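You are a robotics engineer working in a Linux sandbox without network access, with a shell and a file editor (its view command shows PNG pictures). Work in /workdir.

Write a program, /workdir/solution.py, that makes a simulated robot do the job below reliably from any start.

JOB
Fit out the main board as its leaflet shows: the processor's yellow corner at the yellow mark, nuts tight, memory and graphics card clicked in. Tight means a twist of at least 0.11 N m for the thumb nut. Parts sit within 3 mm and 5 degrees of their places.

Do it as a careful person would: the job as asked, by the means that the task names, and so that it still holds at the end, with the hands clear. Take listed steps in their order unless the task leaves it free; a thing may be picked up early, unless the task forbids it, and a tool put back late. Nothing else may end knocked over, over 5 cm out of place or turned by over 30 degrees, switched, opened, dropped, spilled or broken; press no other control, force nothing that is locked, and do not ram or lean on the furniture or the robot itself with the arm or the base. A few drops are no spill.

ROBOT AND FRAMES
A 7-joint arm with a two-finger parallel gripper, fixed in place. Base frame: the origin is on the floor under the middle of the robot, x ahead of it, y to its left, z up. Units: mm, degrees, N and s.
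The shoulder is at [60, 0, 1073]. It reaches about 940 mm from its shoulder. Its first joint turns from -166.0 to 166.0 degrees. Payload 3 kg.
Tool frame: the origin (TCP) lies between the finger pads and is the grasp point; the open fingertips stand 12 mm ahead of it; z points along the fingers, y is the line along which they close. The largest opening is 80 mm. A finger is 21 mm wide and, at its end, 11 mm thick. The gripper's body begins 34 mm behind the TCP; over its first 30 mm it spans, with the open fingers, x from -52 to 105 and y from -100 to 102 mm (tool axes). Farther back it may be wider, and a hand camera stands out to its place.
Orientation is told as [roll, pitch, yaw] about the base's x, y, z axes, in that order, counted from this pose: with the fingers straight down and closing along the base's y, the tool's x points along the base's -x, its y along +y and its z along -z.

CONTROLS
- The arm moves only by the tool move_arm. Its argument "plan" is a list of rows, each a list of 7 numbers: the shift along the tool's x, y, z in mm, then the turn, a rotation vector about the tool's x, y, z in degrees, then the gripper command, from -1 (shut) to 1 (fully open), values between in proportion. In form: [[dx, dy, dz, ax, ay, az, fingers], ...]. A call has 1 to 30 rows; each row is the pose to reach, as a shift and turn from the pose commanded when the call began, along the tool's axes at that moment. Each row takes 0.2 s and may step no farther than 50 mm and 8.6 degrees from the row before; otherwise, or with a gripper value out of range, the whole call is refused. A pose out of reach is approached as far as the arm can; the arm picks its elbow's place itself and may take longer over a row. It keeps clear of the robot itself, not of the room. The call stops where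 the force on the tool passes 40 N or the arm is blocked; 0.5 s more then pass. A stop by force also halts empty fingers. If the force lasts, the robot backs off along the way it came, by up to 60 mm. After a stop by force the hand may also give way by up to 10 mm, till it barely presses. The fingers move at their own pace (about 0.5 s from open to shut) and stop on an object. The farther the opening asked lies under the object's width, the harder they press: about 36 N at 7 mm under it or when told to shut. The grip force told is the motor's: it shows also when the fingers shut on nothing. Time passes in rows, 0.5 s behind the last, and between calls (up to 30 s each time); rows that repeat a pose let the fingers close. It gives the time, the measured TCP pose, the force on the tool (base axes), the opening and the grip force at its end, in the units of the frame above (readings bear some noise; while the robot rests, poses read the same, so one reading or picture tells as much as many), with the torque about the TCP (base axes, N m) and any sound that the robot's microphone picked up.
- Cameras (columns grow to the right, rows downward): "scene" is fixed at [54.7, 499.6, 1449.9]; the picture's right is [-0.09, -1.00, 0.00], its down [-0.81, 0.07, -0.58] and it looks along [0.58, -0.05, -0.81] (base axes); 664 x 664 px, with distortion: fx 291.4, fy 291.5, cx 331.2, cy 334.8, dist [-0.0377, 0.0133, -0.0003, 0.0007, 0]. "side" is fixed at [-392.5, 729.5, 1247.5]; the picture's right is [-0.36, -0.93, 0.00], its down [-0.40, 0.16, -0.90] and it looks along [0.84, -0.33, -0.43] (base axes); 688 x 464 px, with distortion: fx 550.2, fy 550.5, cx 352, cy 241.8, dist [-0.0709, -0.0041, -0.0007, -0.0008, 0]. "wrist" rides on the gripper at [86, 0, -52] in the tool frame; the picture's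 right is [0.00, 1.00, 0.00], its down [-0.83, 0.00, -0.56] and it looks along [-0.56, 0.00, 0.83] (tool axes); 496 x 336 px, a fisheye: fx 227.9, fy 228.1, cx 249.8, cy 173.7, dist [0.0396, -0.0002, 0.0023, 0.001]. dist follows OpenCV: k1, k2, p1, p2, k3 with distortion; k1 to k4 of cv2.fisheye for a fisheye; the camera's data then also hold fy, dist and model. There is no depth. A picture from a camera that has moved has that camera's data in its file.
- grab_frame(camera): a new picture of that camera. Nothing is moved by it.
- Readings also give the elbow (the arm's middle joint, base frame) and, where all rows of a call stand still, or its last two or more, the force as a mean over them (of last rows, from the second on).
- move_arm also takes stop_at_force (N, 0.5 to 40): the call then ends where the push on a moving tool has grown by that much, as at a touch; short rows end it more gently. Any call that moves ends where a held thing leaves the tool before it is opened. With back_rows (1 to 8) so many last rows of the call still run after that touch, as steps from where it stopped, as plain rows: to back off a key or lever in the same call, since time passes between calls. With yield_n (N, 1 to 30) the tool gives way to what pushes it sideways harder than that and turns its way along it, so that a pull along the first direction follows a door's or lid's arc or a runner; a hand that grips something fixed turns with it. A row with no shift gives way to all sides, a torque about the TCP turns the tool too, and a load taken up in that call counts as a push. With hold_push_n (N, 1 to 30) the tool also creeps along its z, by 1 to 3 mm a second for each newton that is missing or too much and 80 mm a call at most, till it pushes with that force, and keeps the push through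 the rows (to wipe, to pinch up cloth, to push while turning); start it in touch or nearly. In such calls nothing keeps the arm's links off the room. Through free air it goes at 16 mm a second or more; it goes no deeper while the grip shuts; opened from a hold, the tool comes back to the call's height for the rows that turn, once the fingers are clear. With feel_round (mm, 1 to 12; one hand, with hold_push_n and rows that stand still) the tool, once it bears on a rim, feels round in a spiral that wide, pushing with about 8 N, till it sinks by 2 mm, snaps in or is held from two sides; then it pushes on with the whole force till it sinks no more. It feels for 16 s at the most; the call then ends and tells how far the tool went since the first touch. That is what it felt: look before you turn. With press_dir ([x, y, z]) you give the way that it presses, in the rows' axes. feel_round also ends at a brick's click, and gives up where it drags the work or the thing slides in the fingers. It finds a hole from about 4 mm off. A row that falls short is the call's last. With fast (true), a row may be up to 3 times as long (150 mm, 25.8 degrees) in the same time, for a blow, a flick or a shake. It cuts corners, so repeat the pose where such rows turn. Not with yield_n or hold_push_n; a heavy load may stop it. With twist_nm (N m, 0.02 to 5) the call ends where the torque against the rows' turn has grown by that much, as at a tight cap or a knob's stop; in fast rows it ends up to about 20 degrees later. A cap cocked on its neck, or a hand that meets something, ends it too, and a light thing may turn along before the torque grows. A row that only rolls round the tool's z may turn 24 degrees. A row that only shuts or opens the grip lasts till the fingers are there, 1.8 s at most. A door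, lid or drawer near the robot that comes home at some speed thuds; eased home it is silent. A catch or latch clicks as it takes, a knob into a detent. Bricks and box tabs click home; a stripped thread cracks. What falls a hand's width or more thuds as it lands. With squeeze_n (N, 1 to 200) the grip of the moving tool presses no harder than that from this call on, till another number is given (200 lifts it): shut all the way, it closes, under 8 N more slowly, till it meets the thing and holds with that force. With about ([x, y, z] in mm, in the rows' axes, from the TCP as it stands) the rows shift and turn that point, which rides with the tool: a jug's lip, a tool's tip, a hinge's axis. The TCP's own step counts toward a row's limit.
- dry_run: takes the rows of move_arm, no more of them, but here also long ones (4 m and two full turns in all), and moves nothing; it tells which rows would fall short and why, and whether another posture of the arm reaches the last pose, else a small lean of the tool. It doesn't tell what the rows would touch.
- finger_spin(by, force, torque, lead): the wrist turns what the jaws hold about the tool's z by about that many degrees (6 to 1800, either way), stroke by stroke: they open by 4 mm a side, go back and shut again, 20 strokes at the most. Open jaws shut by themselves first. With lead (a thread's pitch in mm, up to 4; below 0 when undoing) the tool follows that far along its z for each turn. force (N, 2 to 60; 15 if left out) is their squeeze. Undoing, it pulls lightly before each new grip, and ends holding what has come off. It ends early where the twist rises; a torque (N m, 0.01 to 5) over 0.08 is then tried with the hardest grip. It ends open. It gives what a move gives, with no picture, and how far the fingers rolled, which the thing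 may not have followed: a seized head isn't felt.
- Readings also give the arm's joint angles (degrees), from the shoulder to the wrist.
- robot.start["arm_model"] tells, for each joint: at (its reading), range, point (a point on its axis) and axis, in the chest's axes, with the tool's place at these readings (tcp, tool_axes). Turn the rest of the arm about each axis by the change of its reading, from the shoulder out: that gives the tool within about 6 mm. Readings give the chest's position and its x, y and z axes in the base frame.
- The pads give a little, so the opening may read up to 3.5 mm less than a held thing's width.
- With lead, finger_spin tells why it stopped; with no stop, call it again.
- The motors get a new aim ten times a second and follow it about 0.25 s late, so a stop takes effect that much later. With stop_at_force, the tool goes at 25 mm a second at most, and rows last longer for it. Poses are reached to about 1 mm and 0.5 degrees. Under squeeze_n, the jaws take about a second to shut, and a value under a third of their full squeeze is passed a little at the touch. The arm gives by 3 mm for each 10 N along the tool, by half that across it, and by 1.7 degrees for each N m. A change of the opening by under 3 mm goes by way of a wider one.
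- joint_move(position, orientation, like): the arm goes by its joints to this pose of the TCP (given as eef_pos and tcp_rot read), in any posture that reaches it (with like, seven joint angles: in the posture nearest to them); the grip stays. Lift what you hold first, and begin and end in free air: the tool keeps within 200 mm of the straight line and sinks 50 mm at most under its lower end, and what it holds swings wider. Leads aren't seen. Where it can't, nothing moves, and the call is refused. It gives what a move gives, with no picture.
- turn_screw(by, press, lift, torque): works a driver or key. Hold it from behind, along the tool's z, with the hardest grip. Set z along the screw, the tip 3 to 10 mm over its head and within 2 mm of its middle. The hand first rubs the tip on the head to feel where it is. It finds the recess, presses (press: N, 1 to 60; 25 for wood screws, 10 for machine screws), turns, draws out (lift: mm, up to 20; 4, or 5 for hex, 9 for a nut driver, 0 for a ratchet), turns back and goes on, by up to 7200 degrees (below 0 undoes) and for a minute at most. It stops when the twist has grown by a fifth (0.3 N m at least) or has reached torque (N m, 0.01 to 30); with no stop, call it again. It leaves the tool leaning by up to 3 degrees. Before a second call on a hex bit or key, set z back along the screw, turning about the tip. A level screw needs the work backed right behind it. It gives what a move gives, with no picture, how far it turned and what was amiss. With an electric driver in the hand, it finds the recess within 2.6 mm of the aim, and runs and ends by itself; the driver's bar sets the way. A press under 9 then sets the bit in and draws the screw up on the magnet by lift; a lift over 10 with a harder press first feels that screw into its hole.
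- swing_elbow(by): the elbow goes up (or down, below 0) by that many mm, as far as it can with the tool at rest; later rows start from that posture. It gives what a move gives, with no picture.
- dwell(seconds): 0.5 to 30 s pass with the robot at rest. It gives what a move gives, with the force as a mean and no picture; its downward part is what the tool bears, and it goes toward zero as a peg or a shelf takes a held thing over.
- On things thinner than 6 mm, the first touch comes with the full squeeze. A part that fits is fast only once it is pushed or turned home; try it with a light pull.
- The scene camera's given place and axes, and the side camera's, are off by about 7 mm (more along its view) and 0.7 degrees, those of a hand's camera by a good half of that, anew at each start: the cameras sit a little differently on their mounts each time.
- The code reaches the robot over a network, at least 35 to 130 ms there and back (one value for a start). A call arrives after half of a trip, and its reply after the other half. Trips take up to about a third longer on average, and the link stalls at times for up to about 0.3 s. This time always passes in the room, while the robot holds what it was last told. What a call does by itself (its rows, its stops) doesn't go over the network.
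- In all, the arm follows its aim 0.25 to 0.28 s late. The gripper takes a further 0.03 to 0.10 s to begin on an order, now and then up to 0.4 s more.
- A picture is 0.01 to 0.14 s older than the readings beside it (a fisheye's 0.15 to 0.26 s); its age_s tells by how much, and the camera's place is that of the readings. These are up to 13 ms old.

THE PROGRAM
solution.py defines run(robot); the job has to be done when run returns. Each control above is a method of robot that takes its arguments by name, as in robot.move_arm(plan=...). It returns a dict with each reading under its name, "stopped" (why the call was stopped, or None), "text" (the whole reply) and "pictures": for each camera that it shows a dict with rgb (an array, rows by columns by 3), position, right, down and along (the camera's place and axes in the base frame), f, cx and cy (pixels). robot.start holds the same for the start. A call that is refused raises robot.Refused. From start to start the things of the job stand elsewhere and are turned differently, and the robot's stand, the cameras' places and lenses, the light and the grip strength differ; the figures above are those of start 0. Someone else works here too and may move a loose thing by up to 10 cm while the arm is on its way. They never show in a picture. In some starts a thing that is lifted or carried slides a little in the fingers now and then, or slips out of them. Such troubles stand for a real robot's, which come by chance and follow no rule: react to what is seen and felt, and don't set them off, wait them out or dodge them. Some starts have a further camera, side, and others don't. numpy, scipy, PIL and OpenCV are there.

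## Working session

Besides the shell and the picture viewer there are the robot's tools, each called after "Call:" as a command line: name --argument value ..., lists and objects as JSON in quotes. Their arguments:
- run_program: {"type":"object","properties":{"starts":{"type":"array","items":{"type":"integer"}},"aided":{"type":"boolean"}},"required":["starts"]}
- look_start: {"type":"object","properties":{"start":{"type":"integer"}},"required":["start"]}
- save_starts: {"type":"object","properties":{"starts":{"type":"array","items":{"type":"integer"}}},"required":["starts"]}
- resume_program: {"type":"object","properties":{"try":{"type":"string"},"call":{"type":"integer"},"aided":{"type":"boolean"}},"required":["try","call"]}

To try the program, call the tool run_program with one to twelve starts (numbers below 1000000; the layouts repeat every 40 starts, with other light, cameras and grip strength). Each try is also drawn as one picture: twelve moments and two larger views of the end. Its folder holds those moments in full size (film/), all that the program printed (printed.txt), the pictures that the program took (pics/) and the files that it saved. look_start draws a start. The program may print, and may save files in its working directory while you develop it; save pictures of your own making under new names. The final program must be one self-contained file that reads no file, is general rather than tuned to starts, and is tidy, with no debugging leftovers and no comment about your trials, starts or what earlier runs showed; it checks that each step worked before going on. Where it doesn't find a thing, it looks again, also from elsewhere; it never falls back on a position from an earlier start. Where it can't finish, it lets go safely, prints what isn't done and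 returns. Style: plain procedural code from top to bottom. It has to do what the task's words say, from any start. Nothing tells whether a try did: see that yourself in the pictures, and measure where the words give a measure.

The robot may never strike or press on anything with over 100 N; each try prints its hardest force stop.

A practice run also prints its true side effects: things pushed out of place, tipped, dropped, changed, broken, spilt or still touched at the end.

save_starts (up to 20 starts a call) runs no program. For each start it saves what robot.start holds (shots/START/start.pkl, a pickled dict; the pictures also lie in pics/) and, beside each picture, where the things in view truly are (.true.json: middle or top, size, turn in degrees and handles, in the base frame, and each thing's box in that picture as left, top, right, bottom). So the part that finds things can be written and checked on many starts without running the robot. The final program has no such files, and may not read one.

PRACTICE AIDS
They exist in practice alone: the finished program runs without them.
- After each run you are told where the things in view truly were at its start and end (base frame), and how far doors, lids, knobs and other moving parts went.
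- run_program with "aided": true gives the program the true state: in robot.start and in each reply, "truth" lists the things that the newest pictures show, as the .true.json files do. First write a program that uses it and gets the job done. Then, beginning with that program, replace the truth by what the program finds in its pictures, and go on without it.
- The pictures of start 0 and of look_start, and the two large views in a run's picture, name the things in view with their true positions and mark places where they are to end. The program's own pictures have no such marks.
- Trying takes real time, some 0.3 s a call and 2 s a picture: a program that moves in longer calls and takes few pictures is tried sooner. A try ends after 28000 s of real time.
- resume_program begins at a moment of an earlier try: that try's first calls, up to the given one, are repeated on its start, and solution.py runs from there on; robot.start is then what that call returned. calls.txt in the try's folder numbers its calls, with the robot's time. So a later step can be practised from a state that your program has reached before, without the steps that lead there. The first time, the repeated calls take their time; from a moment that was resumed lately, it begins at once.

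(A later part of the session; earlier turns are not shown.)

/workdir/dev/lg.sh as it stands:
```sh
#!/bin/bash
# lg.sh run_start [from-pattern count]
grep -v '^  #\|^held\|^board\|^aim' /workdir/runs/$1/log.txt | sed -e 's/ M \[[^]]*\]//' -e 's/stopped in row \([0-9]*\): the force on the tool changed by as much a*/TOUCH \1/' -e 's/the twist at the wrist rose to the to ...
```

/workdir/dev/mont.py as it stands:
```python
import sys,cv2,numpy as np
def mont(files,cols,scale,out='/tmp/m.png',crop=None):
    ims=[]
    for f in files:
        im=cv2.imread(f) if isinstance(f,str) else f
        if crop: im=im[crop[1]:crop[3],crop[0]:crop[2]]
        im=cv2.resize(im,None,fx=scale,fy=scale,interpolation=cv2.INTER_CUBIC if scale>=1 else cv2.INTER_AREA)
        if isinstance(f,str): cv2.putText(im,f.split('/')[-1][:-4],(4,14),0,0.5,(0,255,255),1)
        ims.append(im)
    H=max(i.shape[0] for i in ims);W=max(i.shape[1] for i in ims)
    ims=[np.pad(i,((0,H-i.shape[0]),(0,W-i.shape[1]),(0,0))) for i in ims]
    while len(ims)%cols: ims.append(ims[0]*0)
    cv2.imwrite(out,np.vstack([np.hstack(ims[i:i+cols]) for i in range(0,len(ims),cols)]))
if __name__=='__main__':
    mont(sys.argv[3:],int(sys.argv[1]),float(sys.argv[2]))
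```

```bash
cd /workdir; for r in runs/033_*; do echo "== $r"; grep -n "TROUBLE\|STOP\|heard.*thud\|=====" $r/log.txt | cut -c1-170 | grep -v "=====" ; done
```

```text
== runs/033_start215
== runs/033_start216
218:TROUBLE the hand met something on its way to the thumb nut
235:TROUBLE the thumb nut is no longer where it was seen
327:TROUBLE the memory stick is no longer where it was seen
== runs/033_start238
32:   STOP aim_at/settle/follow/<genexpr>/send stopped in row 7: the held thing left the tool; the commanded pose is now the measured one None t 148.9 [-0.2, 0.6, 1.2] [4
33:TROUBLE the arm was stopped on its way
402:TROUBLE the graphics card did not tip up
== runs/033_start241
78:   STOP persist/clear_holder/stow_card/push_down/send stopped in row 3: it sank and bears again, or is held from two sides; the commanded pose is now the measured one 
== runs/033_start242
57:   STOP persist/install/set_in/push_down/send stopped in row 3: it sank and bears again, or is held from two sides; the commanded pose is now the measured one None t 1
234:   STOP set_in/travel/follow/<genexpr>/send stopped in row 9: the held thing left the tool; the commanded pose is now the measured one None t 1107.3 [1.8, -2.1, -0.8]
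235:TROUBLE the arm was stopped on its way
254:TROUBLE the hand met something on its way to the thumb nut
== runs/033_start281
80:   STOP persist/clear_holder/stow_card/push_down/send stopped in row 3: it sank and bears again, or is held from two sides; the commanded pose is now the measured one 
```

View /workdir/runs/033_start241/film.png

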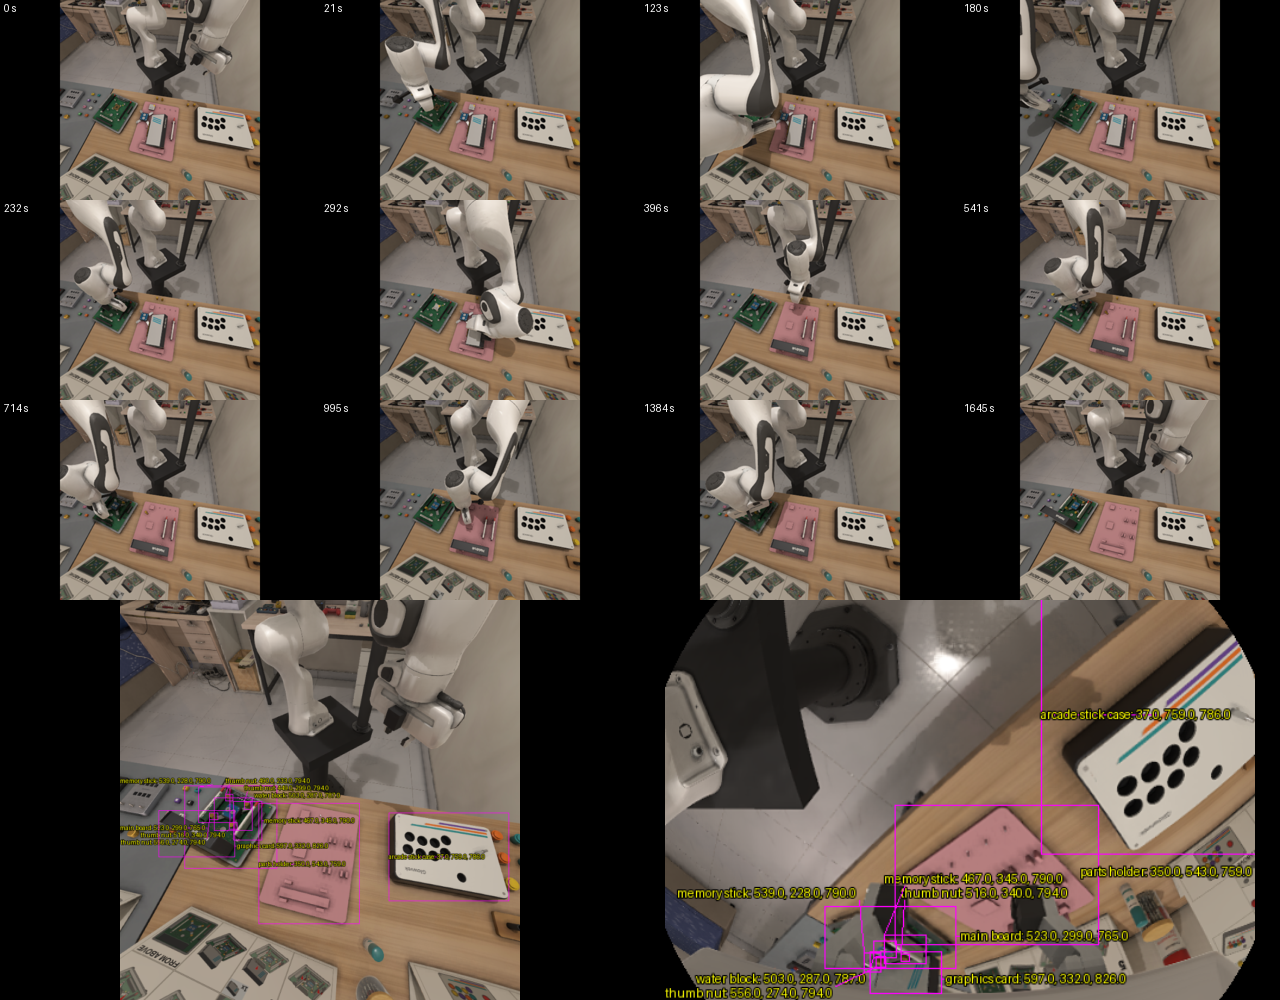

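```bash
cd /workdir; sed -n 195,262p runs/033_start216/log.txt | cut -c1-220; echo ......; sed -n 312,345p runs/033_start216/log.txt | cut -c1-220
```

```text
spin {'by': 400, 'force': 60, 'torque': 0.22} (0.79 -0.35 16.27 | 0.04 -0.40 10.72) t 1000.5 F [-0.22, 0.17, 0.22] M [0.0, 0.02, 0.02] w 23.6 0.0 |  {'fingers rolled': '400.0', 'strokes': '4'}
spin {'by': 60, 'force': 60, 'torque': 0.13} (0.59 -0.80 16.97 | 0.11 0.20 -3.08) t 1021.5 F [-0.15, 0.12, -0.14] M [-0.02, -0.02, -0.03] w 24.5 0.1 | the twist at the wrist rose to the torque asked for {'fingers rolled'
  #53 t=1022
board (0.59 0.24 -0.02 | 0.00 0.00 0.20) 0.7
fitted? thumb nut (0.01 0.14 0.06 | 0.01 0.05 0.00) 0.86
  #54 t=1025
board (0.04 -0.20 0.00 | 0.00 0.00 -0.05) 0.85
fitted? thumb nut (0.18 0.20 -0.11 | -0.06 -0.10 0.00) 0.82
===== thumb nut
  #55 t=1030
see thumb nut (368.15 512.53 748.00 | yaw -40.86 tilt 90.00) [0.29, 0.79] 
grasp thumb nut 119 (0.00 10.00 7.00 | 69.28 -69.28 69.28) w 15 27 tool (363.59 507.23 758.00 | yaw 49.29 tilt 0.00)
  #56 t=1035
see thumb nut (368.30 512.28 748.13 | yaw -41.82 tilt 89.99) [0.84, 0.82] 
shut t 1045.7 F [-0.16, 0.22, 0.0] M [0.0, 0.0, 0.01] w 14.2 24.7 |  
turn nut -90 0 (497.09 530.65 756.89 | yaw -39.97 tilt 90.00) tool (502.12 526.11 766.66 | yaw 140.00 tilt 0.01)
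touch down (0.03 -0.40 -0.14 | 0.20 0.11 0.10) t 1064.2 F [0.6, -1.0, 0.1] M [0.0, -0.04, 0.03] w 14.2 24.9 | stopped in row 10: the force on the tool changed by as much  
  #57 t=1070
  #58 t=1074
see thumb nut (497.63 530.29 757.26 | yaw 48.87 tilt 90.00) [0.87, 0.89] 
grasp thumb nut 90 (0.00 10.41 11.09 | 102.80 102.80 -39.46) w 15 27 tool (505.99 523.01 767.67 | yaw -41.07 tilt 48.00)
  #59 t=1079
see thumb nut (498.08 529.96 757.15 | yaw -130.81 tilt 90.02) [0.74, 0.72] 
TROUBLE the hand met something on its way to the thumb nut
 t 1085.2 F [-0.5, -0.4, 0.3] M [0.01, -0.03, 0.0] w 27.5 0.0 | stopped in row 10: the force on the tool changed by as much  
  #60 t=1093
board (-0.18 0.11 -0.01 | 0.00 0.00 -0.10) 0.89
  #61 t=1098
holder (481.08 647.07 748.98 | yaw -42.38 tilt 0.00) 0.56
  #62 t=1106
survey 
   graphics card (560.99 734.20 805.98 | yaw -42.95 tilt 0.78) 0.88 
   memory stick (441.57 676.42 769.50 | yaw -42.64 tilt 0.01) 0.84 
   memory stick (404.31 710.50 769.49 | yaw -42.54 tilt 0.01) 0.75 
   thumb nut (498.24 526.82 761.99 | yaw 0.00 tilt 0.01) 0.65
  #63 t=1110
see thumb nut (497.67 530.90 757.03 | yaw 48.47 tilt 89.98) [0.22, 0.91] 
grasp thumb nut 127 (0.00 10.00 0.00 | 69.28 -69.28 69.28) w 15 27 tool (497.67 530.90 767.03 | yaw 138.48 tilt 0.02)
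  #64 t=1114
see thumb nut (497.68 530.87 757.08 | yaw 48.82 tilt 89.97) [0.48, 0.43] 
TROUBLE the thumb nut is no longer where it was seen
 t 1114.1 F [0.2, -0.11, -0.44] M [0.0, 0.01, 0.0] w 27.6 0.1 |  
  #65 t=1123
board (0.20 0.42 0.00 | 0.00 0.00 0.09) 0.88
  #66 t=1128
holder (480.98 646.99 748.97 | yaw -42.34 tilt 0.00) 0.56
  #67 t=1139
survey 
   graphics card (560.80 734.21 805.85 | yaw -42.75 tilt 0.73) 0.91 
   memory stick (441.28 675.94 769.55 | yaw -42.60 tilt 0.01) 0.89 
   memory stick (392.01 730.90 764.84 | yaw -45.28 tilt 56.69) 0.76 
   thumb nut (445.99 593.68 757.01 | yaw -131.91 tilt 90.00) 0.73
  #68 t=1142
see thumb nut (445.11 594.32 757.06 | yaw 47.63 tilt 89.99) [0.91, 0.89] 
grasp thumb nut 90 (0.00 10.41 11.09 | 102.80 102.80 -39.46) w 15 27 tool (453.29 586.84 767.47 | yaw -42.45 tilt 47.99)
  #69 t=1151
see thumb nut (445.83 593.05 759.30 | yaw -155.03 tilt 90.47) [0.68, 0.78] fallen
shut t 1168.4 F [0.29, 0.28, 0.07] M [-0.01, 0.03, 0.01] w 14.6 25.2 |  
turn nut 42 -39 (443.78 518.13 771.22 | yaw 170.08 tilt 3.08) tool (441.55 508.58 782.57 | yaw 80.00 tilt 39.00)
touch down (-1.17 0.53 -0.76 | -0.07 0.10 0.16) t 1184.6 F [0.0, -0.7, 0.8] M [0.0, 0.01, 0.0] w 14.5 24.9 | stopped in row 8: the force on the tool changed by as much a 
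  #70 t=1191
  #71 t=1195
see thumb nut (443.00 520.39 772.01 | yaw 74.45 tilt 0.61) [0.8, 0.75] fallen
grasp thumb nut 0 (0.00 0.00 7.00 | 0.00 180.00 0.00) w 15 27 tool (443.07 520.36 779.01 | yaw 74.45 tilt 0.61)
  #72 t=1200
see thumb nut (442.98 520.63 771.57 | yaw 0.01 tilt 0.05) [0.81, 0.82] 
grasp thumb nut 0 (0.00 0.00 7.00 | 109.58 -142.80 -0.00) w 15 27 tool (442.98 520.62 778.57 | yaw 75.01 tilt 0.05)
  #73 t=1204
......
   adrift (-0.16 0.18 -4.80 | 0.20 0.10 -0.10) {'hold_push_n': 9, 'press_dir': [0.0052359638314195805, 0.005235892058122898, 0.9999725846827563]}
lean (-0.71 -0.01 3.86 | 0.20 0.02 0.26) t 1513.0 F [-2.62, 0.63, 5.34] M [-0.05, 0.04, -0.04] w 6.4 25.1 |  
   heard snap t 1515.2
   adrift (0.09 -0.42 -4.60 | -0.00 -0.10 0.00) {'hold_push_n': 15, 'press_dir': [0.0069812602979615525, 0.0017452858334771777, 0.9999741076557992]}
press t 1515.2 F [-5.23, -0.93, 12.06] M [-0.03, 0.12, -0.03] w 6.4 24.7 |  {'heard': 'snap'}
   adrift (0.21 -0.01 -1.20 | 0.00 0.20 -0.00) {'hold_push_n': 22, 'press_dir': [0.00523596383141958, 0.0017453044413689102, 0.9999847691815926]}
press t 1517.4 F [-8.7, -3.75, 20.43] M [-0.14, 0.11, -0.06] w 6.4 24.7 |  
   adrift (0.02 0.45 -0.00 | -0.10 -0.00 0.00) {'hold_push_n': 2, 'press_dir': [0.008726535498373936, 0.0017452619091421206, 0.9999604000354535]}
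  #86 t=1522
board (-0.01 -0.26 0.00 | 0.00 0.00 0.14) 0.8
fitted? memory stick (-0.31 0.11 0.31 | -0.08 -0.10 0.04) 0.88
===== memory stick
  #87 t=1527
  #88 t=1531
see memory stick (395.83 727.68 770.42 | yaw -44.09 tilt 51.48) [0.19, np.float64(0.17)] fallen
TROUBLE the memory stick is no longer where it was seen
 t 1531.3 F [0.0, 0.02, -0.26] M [0.01, 0.02, 0.03] w 14.5 0.1 |  
  #89 t=1543
board (-0.56 -0.12 -0.00 | 0.00 0.00 -0.10) 0.9
  #90 t=1548
holder (461.84 625.07 748.96 | yaw -42.98 tilt 0.00) 0.57
  #91 t=1556
survey 
   graphics card (543.21 711.21 805.54 | yaw -43.50 tilt 0.52) 0.90 
   memory stick (385.52 688.32 769.52 | yaw -43.23 tilt 0.00) 0.83
  #92 t=1559
see memory stick (386.38 689.07 769.75 | yaw -42.88 tilt 0.05) [0.75] 
grasp memory stick 5 (0.00 0.00 12.50 | 127.28 -127.28 -0.00) w 7 19 tool (386.37 689.06 782.25 | yaw 47.12 tilt 0.05)
  #93 t=1563
see memory stick (386.61 688.62 770.27 | yaw -42.96 tilt 0.08) [0.7] 
shut t 1571.5 F [0.03, -0.25, -0.2] M [0.01, -0.01, 0.03] w 6.4 24.9 |  
  #94 t=1578
held (-0.04 -0.88 -0.10 | -0.08 0.06 -0.22) 0.81
board (0.32 -0.30 0.00 | 0.00 0.00 0.14) 0.84
```

```bash
cd /workdir; sed -n 225,285p runs/033_start242/log.txt | cut -c1-220; cat dev/env.py
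```

```text
turn nut 42 -39 (447.66 532.06 771.24 | yaw 170.13 tilt 2.96) tool (445.88 522.36 782.76 | yaw 80.00 tilt 39.00)
touch down (-0.54 -0.11 0.38 | 0.19 0.00 0.23) t 1075.9 F [0.3, -0.6, 0.0] M [0.0, 0.01, 0.02] w 14.3 24.1 | stopped in row 9: the force on the tool changed by as much a 
  #61 t=1082
  #62 t=1087
see thumb nut (447.55 531.59 770.78 | yaw 0.01 tilt 0.06) [0.81, 0.83] 
grasp thumb nut 0 (0.00 0.00 7.00 | 109.58 -142.80 -0.00) w 15 27 tool (447.55 531.58 777.78 | yaw 75.01 tilt 0.06)
  #63 t=1092
see thumb nut (447.66 531.61 770.60 | yaw 0.00 tilt 0.15) [0.86, 0.83] 
shut t 1102.9 F [0.13, -0.01, 0.03] M [0.0, 0.01, -0.01] w 14.7 23.9 |  
   STOP set_in/travel/follow/<genexpr>/send stopped in row 9: the held thing left the tool; the commanded pose is now the measured one None t 1107.3 [1.8, -2.1, -0.8] [552.3, 459.0, 843.3]
TROUBLE the arm was stopped on its way
 t 1107.3 F [1.8, -2.1, -0.8] M [0.15, 0.19, 0.02] w 0.1 17.0 | stopped in row 9: the held thing left the tool; the commande 
  #64 t=1112
board (0.01 0.10 -0.01 | 0.00 0.00 0.07) 0.84
  #65 t=1117
holder (493.99 657.63 749.00 | yaw -46.40 tilt 0.00) 0.5
  #66 t=1125
survey 
   graphics card (579.59 738.07 805.09 | yaw -46.43 tilt 1.00) 0.86 
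   memory stick (456.94 688.42 769.44 | yaw -46.34 tilt 0.03) 0.78 
   memory stick (422.25 724.72 769.45 | yaw -46.35 tilt 0.01) 0.74 
   thumb nut (528.58 475.18 747.99 | yaw 44.01 tilt 90.00) 0.72
  #67 t=1128
see thumb nut (527.72 473.23 752.76 | yaw -39.20 tilt 22.25) [0.54, 0.65] fallen
  #68 t=1133
see thumb nut (528.31 475.78 748.06 | yaw -135.32 tilt 90.00) [np.float64(0.39), 0.65] 
grasp thumb nut 129 (0.00 8.00 7.00 | 69.28 -69.28 69.28) w 15 27 tool (523.39 480.75 756.06 | yaw -45.29 tilt 0.00)
  #69 t=1139
see thumb nut (528.74 475.54 747.81 | yaw -135.33 tilt 89.99) [0.7, 0.69] 
TROUBLE the hand met something on its way to the thumb nut
 t 1150.8 F [-1.2, -0.5, 2.8] M [0.05, -0.1, 0.0] w 26.9 0.1 | stopped in row 10: the force on the tool changed by as much  
  #70 t=1159
board (0.01 -0.19 -0.01 | 0.00 0.00 -0.03) 0.82
  #71 t=1164
holder (494.16 657.84 748.99 | yaw -46.42 tilt 0.00) 0.53
  #72 t=1170
survey 
   graphics card (579.63 738.49 805.66 | yaw -46.27 tilt 1.01) 0.89 
   memory stick (457.09 689.02 769.48 | yaw -46.39 tilt 0.01) 0.77 
   memory stick (422.46 725.38 769.47 | yaw -46.28 tilt 0.01) 0.75 
   thumb nut (528.40 475.60 747.99 | yaw 43.79 tilt 90.00) 0.73
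  #73 t=1174
see thumb nut (527.30 473.04 752.84 | yaw -18.77 tilt 19.98) [0.58, 0.74] fallen
  #74 t=1178
see thumb nut (528.49 475.14 748.17 | yaw -93.41 tilt 81.09) [np.float64(0.37), 0.64] fallen
grasp thumb nut 90 (0.00 10.41 11.09 | 102.80 102.80 -39.46) w 15 27 tool (522.24 482.21 760.10 | yaw 140.06 tilt 39.51)
  #75 t=1188
see thumb nut (528.31 475.24 748.07 | yaw -31.92 tilt 91.59) [0.65, 0.63] fallen
grasp thumb nut 197 (2.59 9.66 14.00 | 58.11 -75.73 58.11) w 15 21 tool (517.14 484.22 757.59 | yaw -44.00 tilt 7.92)
  #76 t=1201
see thumb nut (528.60 475.27 747.93 | yaw 45.48 tilt 90.01) [0.65, 0.65] 
shut t 1213.7 F [0.04, 0.29, -0.06] M [0.03, 0.01, 0.02] w 14.6 24.3 |  
turn nut -90 0 (450.16 595.28 756.89 | yaw 160.22 tilt 90.00) tool (463.80 590.64 766.65 | yaw 160.00 tilt 0.05)
touch down (0.33 0.02 0.45 | -0.20 -0.15 -0.10) t 1233.1 F [0.0, -0.6, 0.7] M [0.02, 0.03, 0.02] w 14.6 23.7 | stopped in row 9: the force on the tool changed by as much a 
  #77 t=1239
  #78 t=1243
see thumb nut (449.96 594.43 756.77 | yaw 68.68 tilt 89.99) [0.85, 0.87] 
grasp thumb nut 91 (0.00 10.41 11.09 | 102.80 102.80 -39.46) w 15 27 tool (460.28 590.40 767.17 | yaw -21.32 tilt 47.99)
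  #79 t=1248
see thumb nut (450.20 594.47 756.53 | yaw -110.37 tilt 90.02) [0.87, 0.84] 
shut t 1259.2 F [-0.26, -0.21, -0.1] M [-0.01, 0.02, 0.05] w 14.1 23.9 |  
import sys,pickle,time,glob,warnings; sys.path.insert(0,'/workdir/dev'); warnings.simplefilter('ignore')
for f in sorted(glob.glob('/workdir/src/*.py')): exec(compile(open(f).read(),f,'exec'))
from mont import mont
brief=print
def debug(*a,only=True): only and print(*a)
def D(T): return '(%.2f %.2f %.2f | %.2f %.2f %.2f)' % (*T[:3, 3], *turn_of(T))
state.update(loose=[],fitted=[],held=None,met=[],empty=[],placed=None)
from lib import grid
np.set_printoptions(suppress=True,precision=2,linewidth=200)
def load(run):
    d=f'/workdir/runs/{run}' if 'start' in run else glob.glob(f'/workdir/runs/{run}*')[0]
    L=pickle.load(open(d+'/log.pkl','rb')); fs=[f for f in sorted(glob.glob(d+'/pics/*_wrist.png'),key=lambda f:int(f.split('/')[-1].split('_')[0])) if '/000_' not in f][-len(L['views']):]
    for v,f in zip(L['views'],fs):
        raw=v['raw'] if 'raw' in v else cv2.imread(f)[...,::-1]
        v['image']=cv2.GaussianBlur(raw.astype(np.float32)**GAMMA,(0,0),.5)**(1/GAMMA)
    state.update(L['state']); return L,L['views']
def P(T): return "(%.2f %.2f %.2f | yaw %.2f tilt %.2f)" % (*T[:3, 3], yaw_of(T), tilt_of(T))
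def gam(im): return (255*(np.clip(im,0,255)/255)**0.75*1.1).clip(0,255).astype(np.uint8)[...,::-1].copy()
def ortho(vs,T,hx,hy,res,step=10):
    X,Y=np.meshgrid(np.arange(-hx,hx+1e-6,res),np.arange(hy,-hy-1e-6,-res))
    Q=carry(T,np.stack([X,Y,0*X],-1))
    A=np.array([np.where(in_sight(v,Q)[...,None],colours_at(v,project(v,Q)),np.nan) for v in vs])
    return grid(gam(np.nan_to_num(np.nanmedian(A,axis=0))),hx,hy,res,step)
def overlay(v,items,scale=3,pad=25,full=False):
    im=cv2.resize(gam(v['image']),None,fx=scale,fy=scale,interpolation=cv2.INTER_CUBIC); allp=[]
    for o,T in items:
        eye=carry(inverse(T),camera_of(v)[:3,3]); r=o(eye) if callable(o) else o
        r=r[(unit(eye-r[:,:3])*r[:,9:12]).sum(1)>.12]; r=r[in_sight(v,carry(T,r[:,:3]))]
        u=(project(v,carry(T,r[:,:3]))+.5)*scale-.5; allp.append(u)
        for q in u: cv2.circle(im,tuple(int(round(x*8)) for x in q),9,(255,0,255),-1,cv2.LINE_AA,3)
    u=np.vstack(allp) if allp else []
    if len(u) and not full:
        a=np.maximum(u.min(0)-pad*scale,0).astype(int); b=(u.max(0)+pad*scale).astype(int); im=im[a[1]:b[1],a[0]:b[0]]
    return im
def refine(build,par,T,vs,slack,reach=(4,3,2,2,2),fixed=(),pslack=2.0,quiet=False):
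    """joint fit of shape parameters (dict) and pose"""
    from scipy.optimize import least_squares
    keys=[k for k in par if k not in fixed]; fr=np.flatnonzero(slack)
    for rr in reach:
        ms=[];eyes=[]
        for v in vs:
            eye=carry(inverse(T),camera_of(v)[:3,3]); o=build(par); o=o(eye) if callable(o) else o
            ms.append(match_edges(v,np.c_[o,np.arange(len(o))],T,rr)); eyes.append(eye)
        w=np.concatenate([m['weight'] for m in ms]); n0=[len(o)]
        def f(x):
            d=np.zeros(6); d[fr]=x[:len(fr)]; p=dict(par); p.update({k:par[k]+x[len(fr)+i] for i,k in enumerate(keys)})
            o=build(p); mm=[dict(m,rows=(o(e) if callable(o) else o)[m['rows'][:,15].astype(int)]) for m,e in zip(ms,eyes)]
            return misses(vs,mm,T@frame(d[:3],d[3:]),state['mount']),p,T@frame(d[:3],d[3:])
        n=len(fr)+len(keys); r=f(np.zeros(n))[0]
        def col(e):
            try: return (f(e*.002)[0]-r)/.002
            except IndexError: return -(f(-e*.002)[0]-r)/.002
        J=np.array([col(e) for e in np.eye(n)]).T; s=np.zeros(n)
        for sc in rr*np.array([.6,.4,.25,.2,.2]):
            t=w/(1+((r+J@s)/sc)**2)**2; H=J.T@(J*t[:,None])+np.diag(np.r_[1/np.array(slack,float)[fr]**2,np.full(len(keys),pslack**-2)]); s=-np.linalg.solve(H,J.T@(t*r))
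        par={**par,**{k:par[k]+s[len(fr)+i] for i,k in enumerate(keys)}}; d=np.zeros(6); d[fr]=s[:len(fr)]; T=T@frame(d[:3],d[3:])
    sd=np.sqrt(np.diag(np.linalg.inv(H)))*.5; e=r+J@s
    if not quiet: print(P(T),'share %.2f'%np.mean(w*np.exp(-.5*(e/.7)**2)),' '.join(f'{k}={par[k]:.2f}({sd[len(fr)+i]:.2f})' for i,k in enumerate(keys)))
    return par,T
def big(v,p,r=70,s=4):
    u=project(v,np.array([p]))[0].astype(int); im=np.pad(gam(v['image']),((3*r,3*r),(3*r,3*r),(0,0))); u+=2*r
    return cv2.resize(im[u[1]:u[1]+2*r,u[0]:u[0]+2*r],None,fx=s,fy=s,interpolation=cv2.INTER_CUBIC)

def at(v): state.update(mount=v['mount'],board=v['board'],holder=v.get('holder'),held=v.get('held'),fitted=v.get('fitted',[]),tool=v['tool']); return v
def joint(build,par,groups,reach=(4,3,2,2,2),fixed=(),pslack=2.0):
    """groups: dicts with views,T,slack(,T0 prior centre); shared shape parameters"""
    keys=[k for k in par if k not in fixed]; nk=len(keys)
    for rr in reach:
        o0=build(par); os_=[build({**par,k:par[k]+.002}) for k in keys]; data=[]
        for g in groups:
            state['mount']=g['views'][0]['mount']; vs=g['views']; T=g['T']; g.setdefault('T0',T); g.setdefault('acc',np.zeros(6))
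            eyes=[carry(inverse(T),camera_of(v)[:3,3]) for v in vs]
            tab=lambda o,e:(o(e) if callable(o) else o)
            ms=[match_edges(v,np.c_[tab(o0,e),np.arange(len(tab(o0,e)))],T,rr) for v,e in zip(vs,eyes)]
            w=np.concatenate([m['weight'] for m in ms]); r=misses(vs,ms,T,state['mount'])
            Jp=np.array([(misses(vs,ms,T@frame(d[:3],d[3:]),state['mount'])-r)/.002 for d in np.eye(6)*.002]).T
            Jk=np.zeros((len(r),nk))
            for i,o in enumerate(os_):
                ts=[tab(o,e) for e in eyes]
                if all(len(t)==len(tab(o0,e)) for t,e in zip(ts,eyes)): Jk[:,i]=(misses(vs,[dict(m,rows=t[m['rows'][:,15].astype(int)]) for m,t in zip(ms,ts)],T,state['mount'])-r)/.002
            data.append((w,r,Jp,Jk))
        n=nk+6*len(groups); s=np.zeros(n)
        for sc in rr*np.array([.6,.4,.25,.2,.2]):
            H=np.zeros((n,n)); b=np.zeros(n); H[range(nk),range(nk)]=pslack**-2
            for j,(g,(w,r,Jp,Jk)) in enumerate(zip(groups,data)):
                ix=np.r_[:nk,nk+6*j:nk+6*j+6]; J=np.c_[Jk,Jp]; e=r+J@s[ix]; t=w/(1+(e/sc)**2)**2
                H[np.ix_(ix,ix)]+=J.T@(J*t[:,None]); b[ix]+=J.T@(t*r); pr=1/np.array(g['slack'],float)**2
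                H[ix[nk:],ix[nk:]]+=pr; b[ix[nk:]]+=pr*g['acc']; g['share']=np.mean(w*np.exp(-.5*(e/.7)**2))
            s=-np.linalg.solve(H,b)
        par={**par,**{k:par[k]+s[i] for i,k in enumerate(keys)}}
        for j,g in enumerate(groups): d=s[nk+6*j:nk+6*j+6]; g['T']=g['T']@frame(d[:3],d[3:]); g['acc']=g['acc']+d
    sd=np.sqrt(np.diag(np.linalg.inv(H)))*.5
    print(' '.join(f'{k}={par[k]:.2f}({sd[i]:.2f})' for i,k in enumerate(keys)))
    return par
```

```bash
cd /workdir; for r in runs/02[2-9]_* runs/03[0-9]_*; do [ -f $r/log.txt ] && awk -v r=$r '/^=====/{k=$2" "$3} /held thing left/&&/STOP/{print r, k, $2}' $r/log.txt; done | cut -c1-150; ls -d runs/02[2-9]_* runs/03[0-9]_* | wc -l
```

```text
runs/028_start10 graphics card set_in/travel/follow/<genexpr>/send
runs/028_start14 memory stick set_in/travel/follow/<genexpr>/send
runs/028_start14 memory stick scoop/move/follow/<genexpr>/send
runs/028_start19 thumb nut set_in/travel/follow/<genexpr>/send
runs/028_start20 thumb nut set_in/travel/follow/<genexpr>/send
runs/028_start20 thumb nut set_in/travel/follow/<genexpr>/send
runs/028_start21 thumb nut set_in/travel/follow/<genexpr>/send
runs/028_start9 thumb nut set_in/travel/follow/<genexpr>/send
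runs/028_start9 thumb nut set_in/travel/follow/<genexpr>/send
runs/028_start9 thumb nut set_in/travel/follow/<genexpr>/send
runs/029_start23 water block set_in/travel/follow/<genexpr>/send
runs/029_start23 thumb nut set_in/travel/follow/<genexpr>/send
runs/029_start39 processor  set_in/travel/follow/<genexpr>/send
runs/030_start4 processor  set_in/travel/follow/<genexpr>/send
runs/030_start4 memory stick set_in/travel/follow/<genexpr>/send
runs/030_start55 water block go/move/follow/<genexpr>/send
runs/030_start55 thumb nut set_in/travel/follow/<genexpr>/send
runs/031_start118 graphics card raise_card/lean_card/follow/<genexpr>/send
runs/031_start43 again  scoop/move/follow/<genexpr>/send
runs/031_start43 again  look/travel/follow/<genexpr>/send
runs/031_start43 again  scoop/move/follow/<genexpr>/send
runs/031_start43 again  scoop/move/follow/<genexpr>/send
runs/031_start47 again  scoop/move/follow/<genexpr>/send
runs/031_start81 thumb nut stow_card/travel/follow/<genexpr>/send
runs/031_start81 thumb nut touch_down/travel/follow/<genexpr>/send
runs/033_start238 processor  aim_at/settle/follow/<genexpr>/send
runs/033_start242 thumb nut set_in/travel/follow/<genexpr>/send
76
```

```bash
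cd /workdir; for r in runs/02[8-9]_* runs/03[0-9]_*; do [ -f $r/log.txt ] && grep -h TROUBLE $r/log.txt; done | sort | uniq -c | sort -rn; head -20 runs/032_start200/calls.txt | cut -c1-200; for r in runs/032_*; do echo $r $(wc -l < $r/calls.txt) $(grep -c "left the tool" $r/calls.txt); done
```

```text
     22 TROUBLE the arm was stopped on its way
     19 TROUBLE the hand met something on its way to the thumb nut
     10 TROUBLE the graphics card is no longer where it was seen
      9 TROUBLE no graphics card was found
      8 TROUBLE the thumb nut could not be stood upright
      8 TROUBLE the memory stick has been moved
      8 TROUBLE no memory stick was found
      7 TROUBLE the thumb nut is no longer where it was seen
      6 TROUBLE the hand met something on its way to the memory stick
      3 TROUBLE the hand met something on its way to the water block
      3 TROUBLE the graphics card did not tip up
      2 TROUBLE the processor does not go in
      2 TROUBLE the memory stick is not seen in the hand
      2 TROUBLE the memory stick is no longer where it was seen
      2 TROUBLE the graphics card does not go between its clips
      2 TROUBLE the fingers missed the thumb nut
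      1 TROUBLE the water block has been moved
      1 TROUBLE the memory stick did not click in
      1 TROUBLE the fingers missed the memory stick
1 0.1 s grab_frame
2 3.2 s move_arm
3 3.2 s grab_frame
4 10.4 s move_arm
5 10.4 s grab_frame
6 14.1 s move_arm
7 14.1 s grab_frame
8 17.9 s move_arm
9 18.0 s grab_frame
10 21.6 s move_arm
11 21.7 s grab_frame
12 22.0 s grab_frame
13 26.7 s move_arm
14 26.7 s grab_frame
15 41.2 s move_arm
16 41.3 s grab_frame
17 44.5 s move_arm
18 44.6 s grab_frame
19 45.9 s move_arm
20 49.3 s move_arm
runs/032_start200 423 0
runs/032_start201 236 0
runs/032_start202 519 0
runs/032_start203 497 0
runs/032_start204 372 0
runs/032_start205 422 0
runs/032_start206 366 0
runs/032_start207 396 0
runs/032_start208 446 0
runs/032_start209 316 0
runs/032_start210 424 0
runs/032_start211 566 0
```

```bash
cd /workdir; dev/lg.sh 028_start10 | sed -n '/===== graphics card/,$p' | cut -c1-170 | head -60; echo; dev/lg.sh 033_start238 | sed -n '/===== graphics card/,$p' | cut -c1-170 | head -90
```

```text
===== graphics card
holder (462.66 578.27 748.99 | yaw -44.34 tilt 0.00) 0.66
drag holder [-31.4  -32.23   0.  ] 30 19
dragged t 1535.8 F [3.52, 3.18, 0.61] w 29.9 21.9 |  
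see graphics card (518.31 629.39 805.33 | yaw -45.32 tilt 0.16) [0.95] 
grasp graphics card 7 (-8.00 0.00 36.00 | 0.00 180.00 0.00) w 37 49 tool (512.71 634.98 841.35 | yaw -45.32 tilt 0.16)
see graphics card (518.20 629.32 805.53 | yaw -45.28 tilt 0.27) [0.93] 
shut t 1556.0 F [-0.13, -0.19, 0.45] w 36.9 21.7 |  
   STOP set_in/travel/follow/<genexpr>/send stopped in row 3: the held thing left the tool; the commanded pose is now the measured one 1, the hardest at 40 N t 1559.2 [2.
TROUBLE the arm was stopped on its way
 t 1559.2 F [2.4, -0.7, -0.5] w 0.2 17.5 | stopped in row 3: the held thing left the tool; the commande 
holder (433.94 548.17 748.99 | yaw -45.21 tilt 0.00) 0.6
survey 
   graphics card (517.48 630.69 805.67 | yaw -45.45 tilt 0.68) 0.81
see graphics card (517.39 630.21 805.44 | yaw -45.20 tilt 0.25) [0.95] 
grasp graphics card 7 (-8.00 0.00 36.00 | 0.00 180.00 0.00) w 37 49 tool (511.71 635.74 841.46 | yaw -45.20 tilt 0.25)
see graphics card (517.34 630.13 805.53 | yaw -45.30 tilt 0.26) [0.93] 
shut t 1598.6 F [0.08, -0.12, 0.24] w 36.8 21.6 |  
down (0.16 0.11 1.44 | 0.04 -0.04 0.08) t 1610.5 F [0.4, 0.1, -2.4] w 36.8 22.6 | TOUCH 14 
   heard snap t 1612.7
press (0.86 0.41 0.13 | 0.14 0.06 0.08) t 1612.7 F [-1.66, -1.87, 8.51] w 36.8 22.0 |  {'heard': 'snap'}
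press (0.93 0.49 0.15 | 0.24 -0.04 0.18) t 1614.9 F [-4.81, -4.4, 16.82] w 36.8 22.2 |  
fitted? graphics card (0.02 0.28 -0.00 | -0.03 0.28 0.01) 0.9
holder (433.85 547.73 748.98 | yaw -45.18 tilt 0.00) 0.68
drag holder [30.2 30.  -0. ] 30 19
dragged t 1646.1 F [-0.54, -0.49, -1.97] w 29.8 21.6 |  
END real 1299 cpu 63 {'grab_frame': (106, 125), 'move_arm': (359, 499), 'finger_spin': (17, 598)} fitted 9

===== graphics card
see graphics card (484.44 761.57 758.58 | yaw 131.98 tilt 90.37) [0.72, 0.7] fallen
holder (297.38 631.77 748.99 | yaw -48.04 tilt 0.00) 0.58
raise card (22.03 181.04 -8.61 | -0.37 -0.03 -8.29) 77.32784515016058
drag holder [-50.78 -45.66  -0.  ] 30 20
dragged t 1901.6 F [0.37, -0.91, 0.22] w 29.5 32.2 |  
pull (476.05 756.02 793.00 | yaw -146.33 tilt 34.63) -4.193356914008746 [-72.25 -62.23  -0.  ]
   adrift (-2.64 0.33 -1.73 | -0.19 -0.50 -0.16) {'hold_push_n': 8, 'press_dir': [-0.5664062369248328, -0.0014383708140816576, 0.8241249334063686]}
pulled (-75.70 11.53 -52.02 | 0.21 0.37 0.09) t 1922.0 F [2.2, 2.9, 7.9] w 0.0 26.2 |  
   adrift (5.28 -0.16 -3.65 | 0.19 0.40 0.16) {}
see graphics card (425.50 717.05 758.12 | yaw 137.80 tilt 90.94) [np.float64(0.09), 0.68] fallen
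holder (246.81 586.29 748.99 | yaw -48.76 tilt 0.00) 0.6
raise card (18.89 175.07 -8.62 | -0.94 -0.11 -0.80) 11.677339974276816
drag holder [-6.47 -5.67 -0.  ] 30 20
dragged t 1971.3 F [1.1, 0.19, 0.1] w 29.9 33.3 |  
pull (423.01 715.02 790.32 | yaw -139.56 tilt 9.06) -13.02142485363504 [-22.31 -19.57   0.  ]
   adrift (-2.13 0.08 -0.46 | -0.20 -0.40 -0.00) {'hold_push_n': 8, 'press_dir': [-0.15815806725448353, -0.0034467174019465266, 0.9874077910880981]}
pulled (-28.40 1.24 -4.71 | 0.08 0.44 0.26) t 1987.8 F [2.3, 3.2, 7.3] w 0.0 25.7 |  
   adrift (3.17 -0.87 -5.87 | 0.20 0.30 0.00) {}
see graphics card (410.90 705.20 758.69 | yaw 106.14 tilt 90.24) [0.48, 0.59] fallen
holder (239.55 580.77 748.98 | yaw -49.22 tilt 0.00) 0.59
raise card (17.82 165.75 -8.60 | -0.24 0.11 0.20) -10.534903508610249
drag holder [-24.42 -21.07  -0.  ] 30 20
dragged t 2042.7 F [0.3, -0.08, -0.03] w 29.8 33.5 |  
grasp graphics card 0 (84.00 -21.04 61.69 | -58.86 -58.86 -75.34) w 2 14 tool (512.65 682.26 779.31 | yaw -139.02 tilt 13.76)
see graphics card (410.15 704.79 758.51 | yaw -69.46 tilt 89.85) [0.64, 0.62] fallen
pinched (16.62 163.06 -9.19 | 19.65 -0.05 0.05) t 2068.6 F [0.43, -0.32, 0.15] w 1.0 16.0 |  
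over [-11, -15, -18, -22, -28, -35, -60, -112, -156, -195, -226] [41, 44, 48, 51, 54, 56, 50, 31, 15, -1, -17]
tipped t 2077.1 F [-0.1, 0.6, -1.4] w 1.0 15.8 | TOUCH 12 
TROUBLE the graphics card did not tip up
 t 2079.8 F [0.16, -0.1, 0.26] w 14.5 0.1 |  
holder (215.03 560.47 748.98 | yaw -49.62 tilt 0.00) 0.53
survey 
   graphics card (399.03 696.21 758.87 | yaw 125.94 tilt 90.49) 0.73 
   graphics card (391.23 691.62 796.05 | yaw -44.97 tilt 28.18) 0.48
see graphics card (399.17 696.90 758.16 | yaw -85.65 tilt 89.67) [0.6, 0.58] fallen
holder (215.37 560.21 748.97 | yaw -49.63 tilt 0.00) 0.52
raise card (15.69 183.48 -9.57 | 0.33 -0.24 0.89) -26.80378673602162
drag holder [-11.06  -9.4   -0.  ] 30 20
dragged t 2193.4 F [1.4, 0.49, 2.68] w 29.8 33.2 |  
grasp graphics card 0 (84.00 -21.04 61.69 | -58.86 -58.86 -75.34) w 2 14 tool (500.79 674.43 779.91 | yaw -138.74 tilt 14.33)
see graphics card (398.92 696.89 758.51 | yaw -105.08 tilt 89.94) [0.62, 0.6] fallen
pinched (15.67 162.70 -9.06 | 19.56 0.06 0.94) t 2220.5 F [-0.07, -0.11, 1.28] w 1.5 7.3 |  
over [-23, -26, -29, -34, -40, -47, -71, -123, -168, -207, -238] [38, 42, 45, 49, 51, 54, 48, 30, 14, -2, -18]
tipped t 2230.4 F [1.2, -0.8, -0.7] w 1.5 5.5 |  
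see graphics card (334.52 638.54 798.08 | yaw -49.91 tilt 24.47) [0.85, 0.24] fallen
grasp graphics card 34 (8.00 0.00 30.00 | 180.00 -0.00 0.00) w 37 49 tool (330.19 624.39 825.38 | yaw 130.09 tilt 24.47)
see graphics card (334.63 638.78 797.99 | yaw -49.73 tilt 24.49) [0.78, 0.46] fallen
shut t 2273.4 F [-0.16, -0.18, 0.44] w 36.9 33.1 |  
slid? 0.64 0.7
down (-0.35 0.13 1.40 | -0.01 0.13 -0.06) t 2299.2 F [0.5, -1.1, -3.1] w 36.9 32.4 | TOUCH 14 
   heard snap t 2301.4
   adrift (-0.29 0.46 -1.20 | 0.20 0.20 0.10) {'hold_push_n': 15, 'press_dir': [0.00523596383141958, 0.005235892058122897, 0.9999725846827562]}
press t 2301.4 F [-1.21, -3.64, 9.14] w 36.9 32.8 |  {'heard': 'snap'}
   adrift (0.14 0.02 -0.00 | 0.00 0.20 -0.00) {'hold_push_n': 22, 'press_dir': [0.008726535498373936, 0.0017452619091421202, 0.9999604000354536]}
press t 2303.6 F [-3.85, -5.81, 17.71] w 36.9 33.0 |  
   adrift (-0.06 -0.08 0.00 | -0.00 -0.10 -0.10) {'hold_push_n': 2, 'press_dir': [0.012217000835247169, 0.001745198111449739, 0.9999238466874082]}
fitted? graphics card (-0.16 0.30 -0.07 | -0.19 -0.04 -0.01) 0.74
holder (204.70 551.92 748.97 | yaw -49.83 tilt 0.00) 0.57
drag holder [92.5 82.5 -0. ] 30 20
dragged t 2342.8 F [-1.55, -0.45, 1.28] w 29.8 33.0 |  
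END real 1762 cpu 349 {'grab_frame': (130, 154), 'move_arm': (482, 613), 'finger_spin': (22, 599)} fitted 9
```

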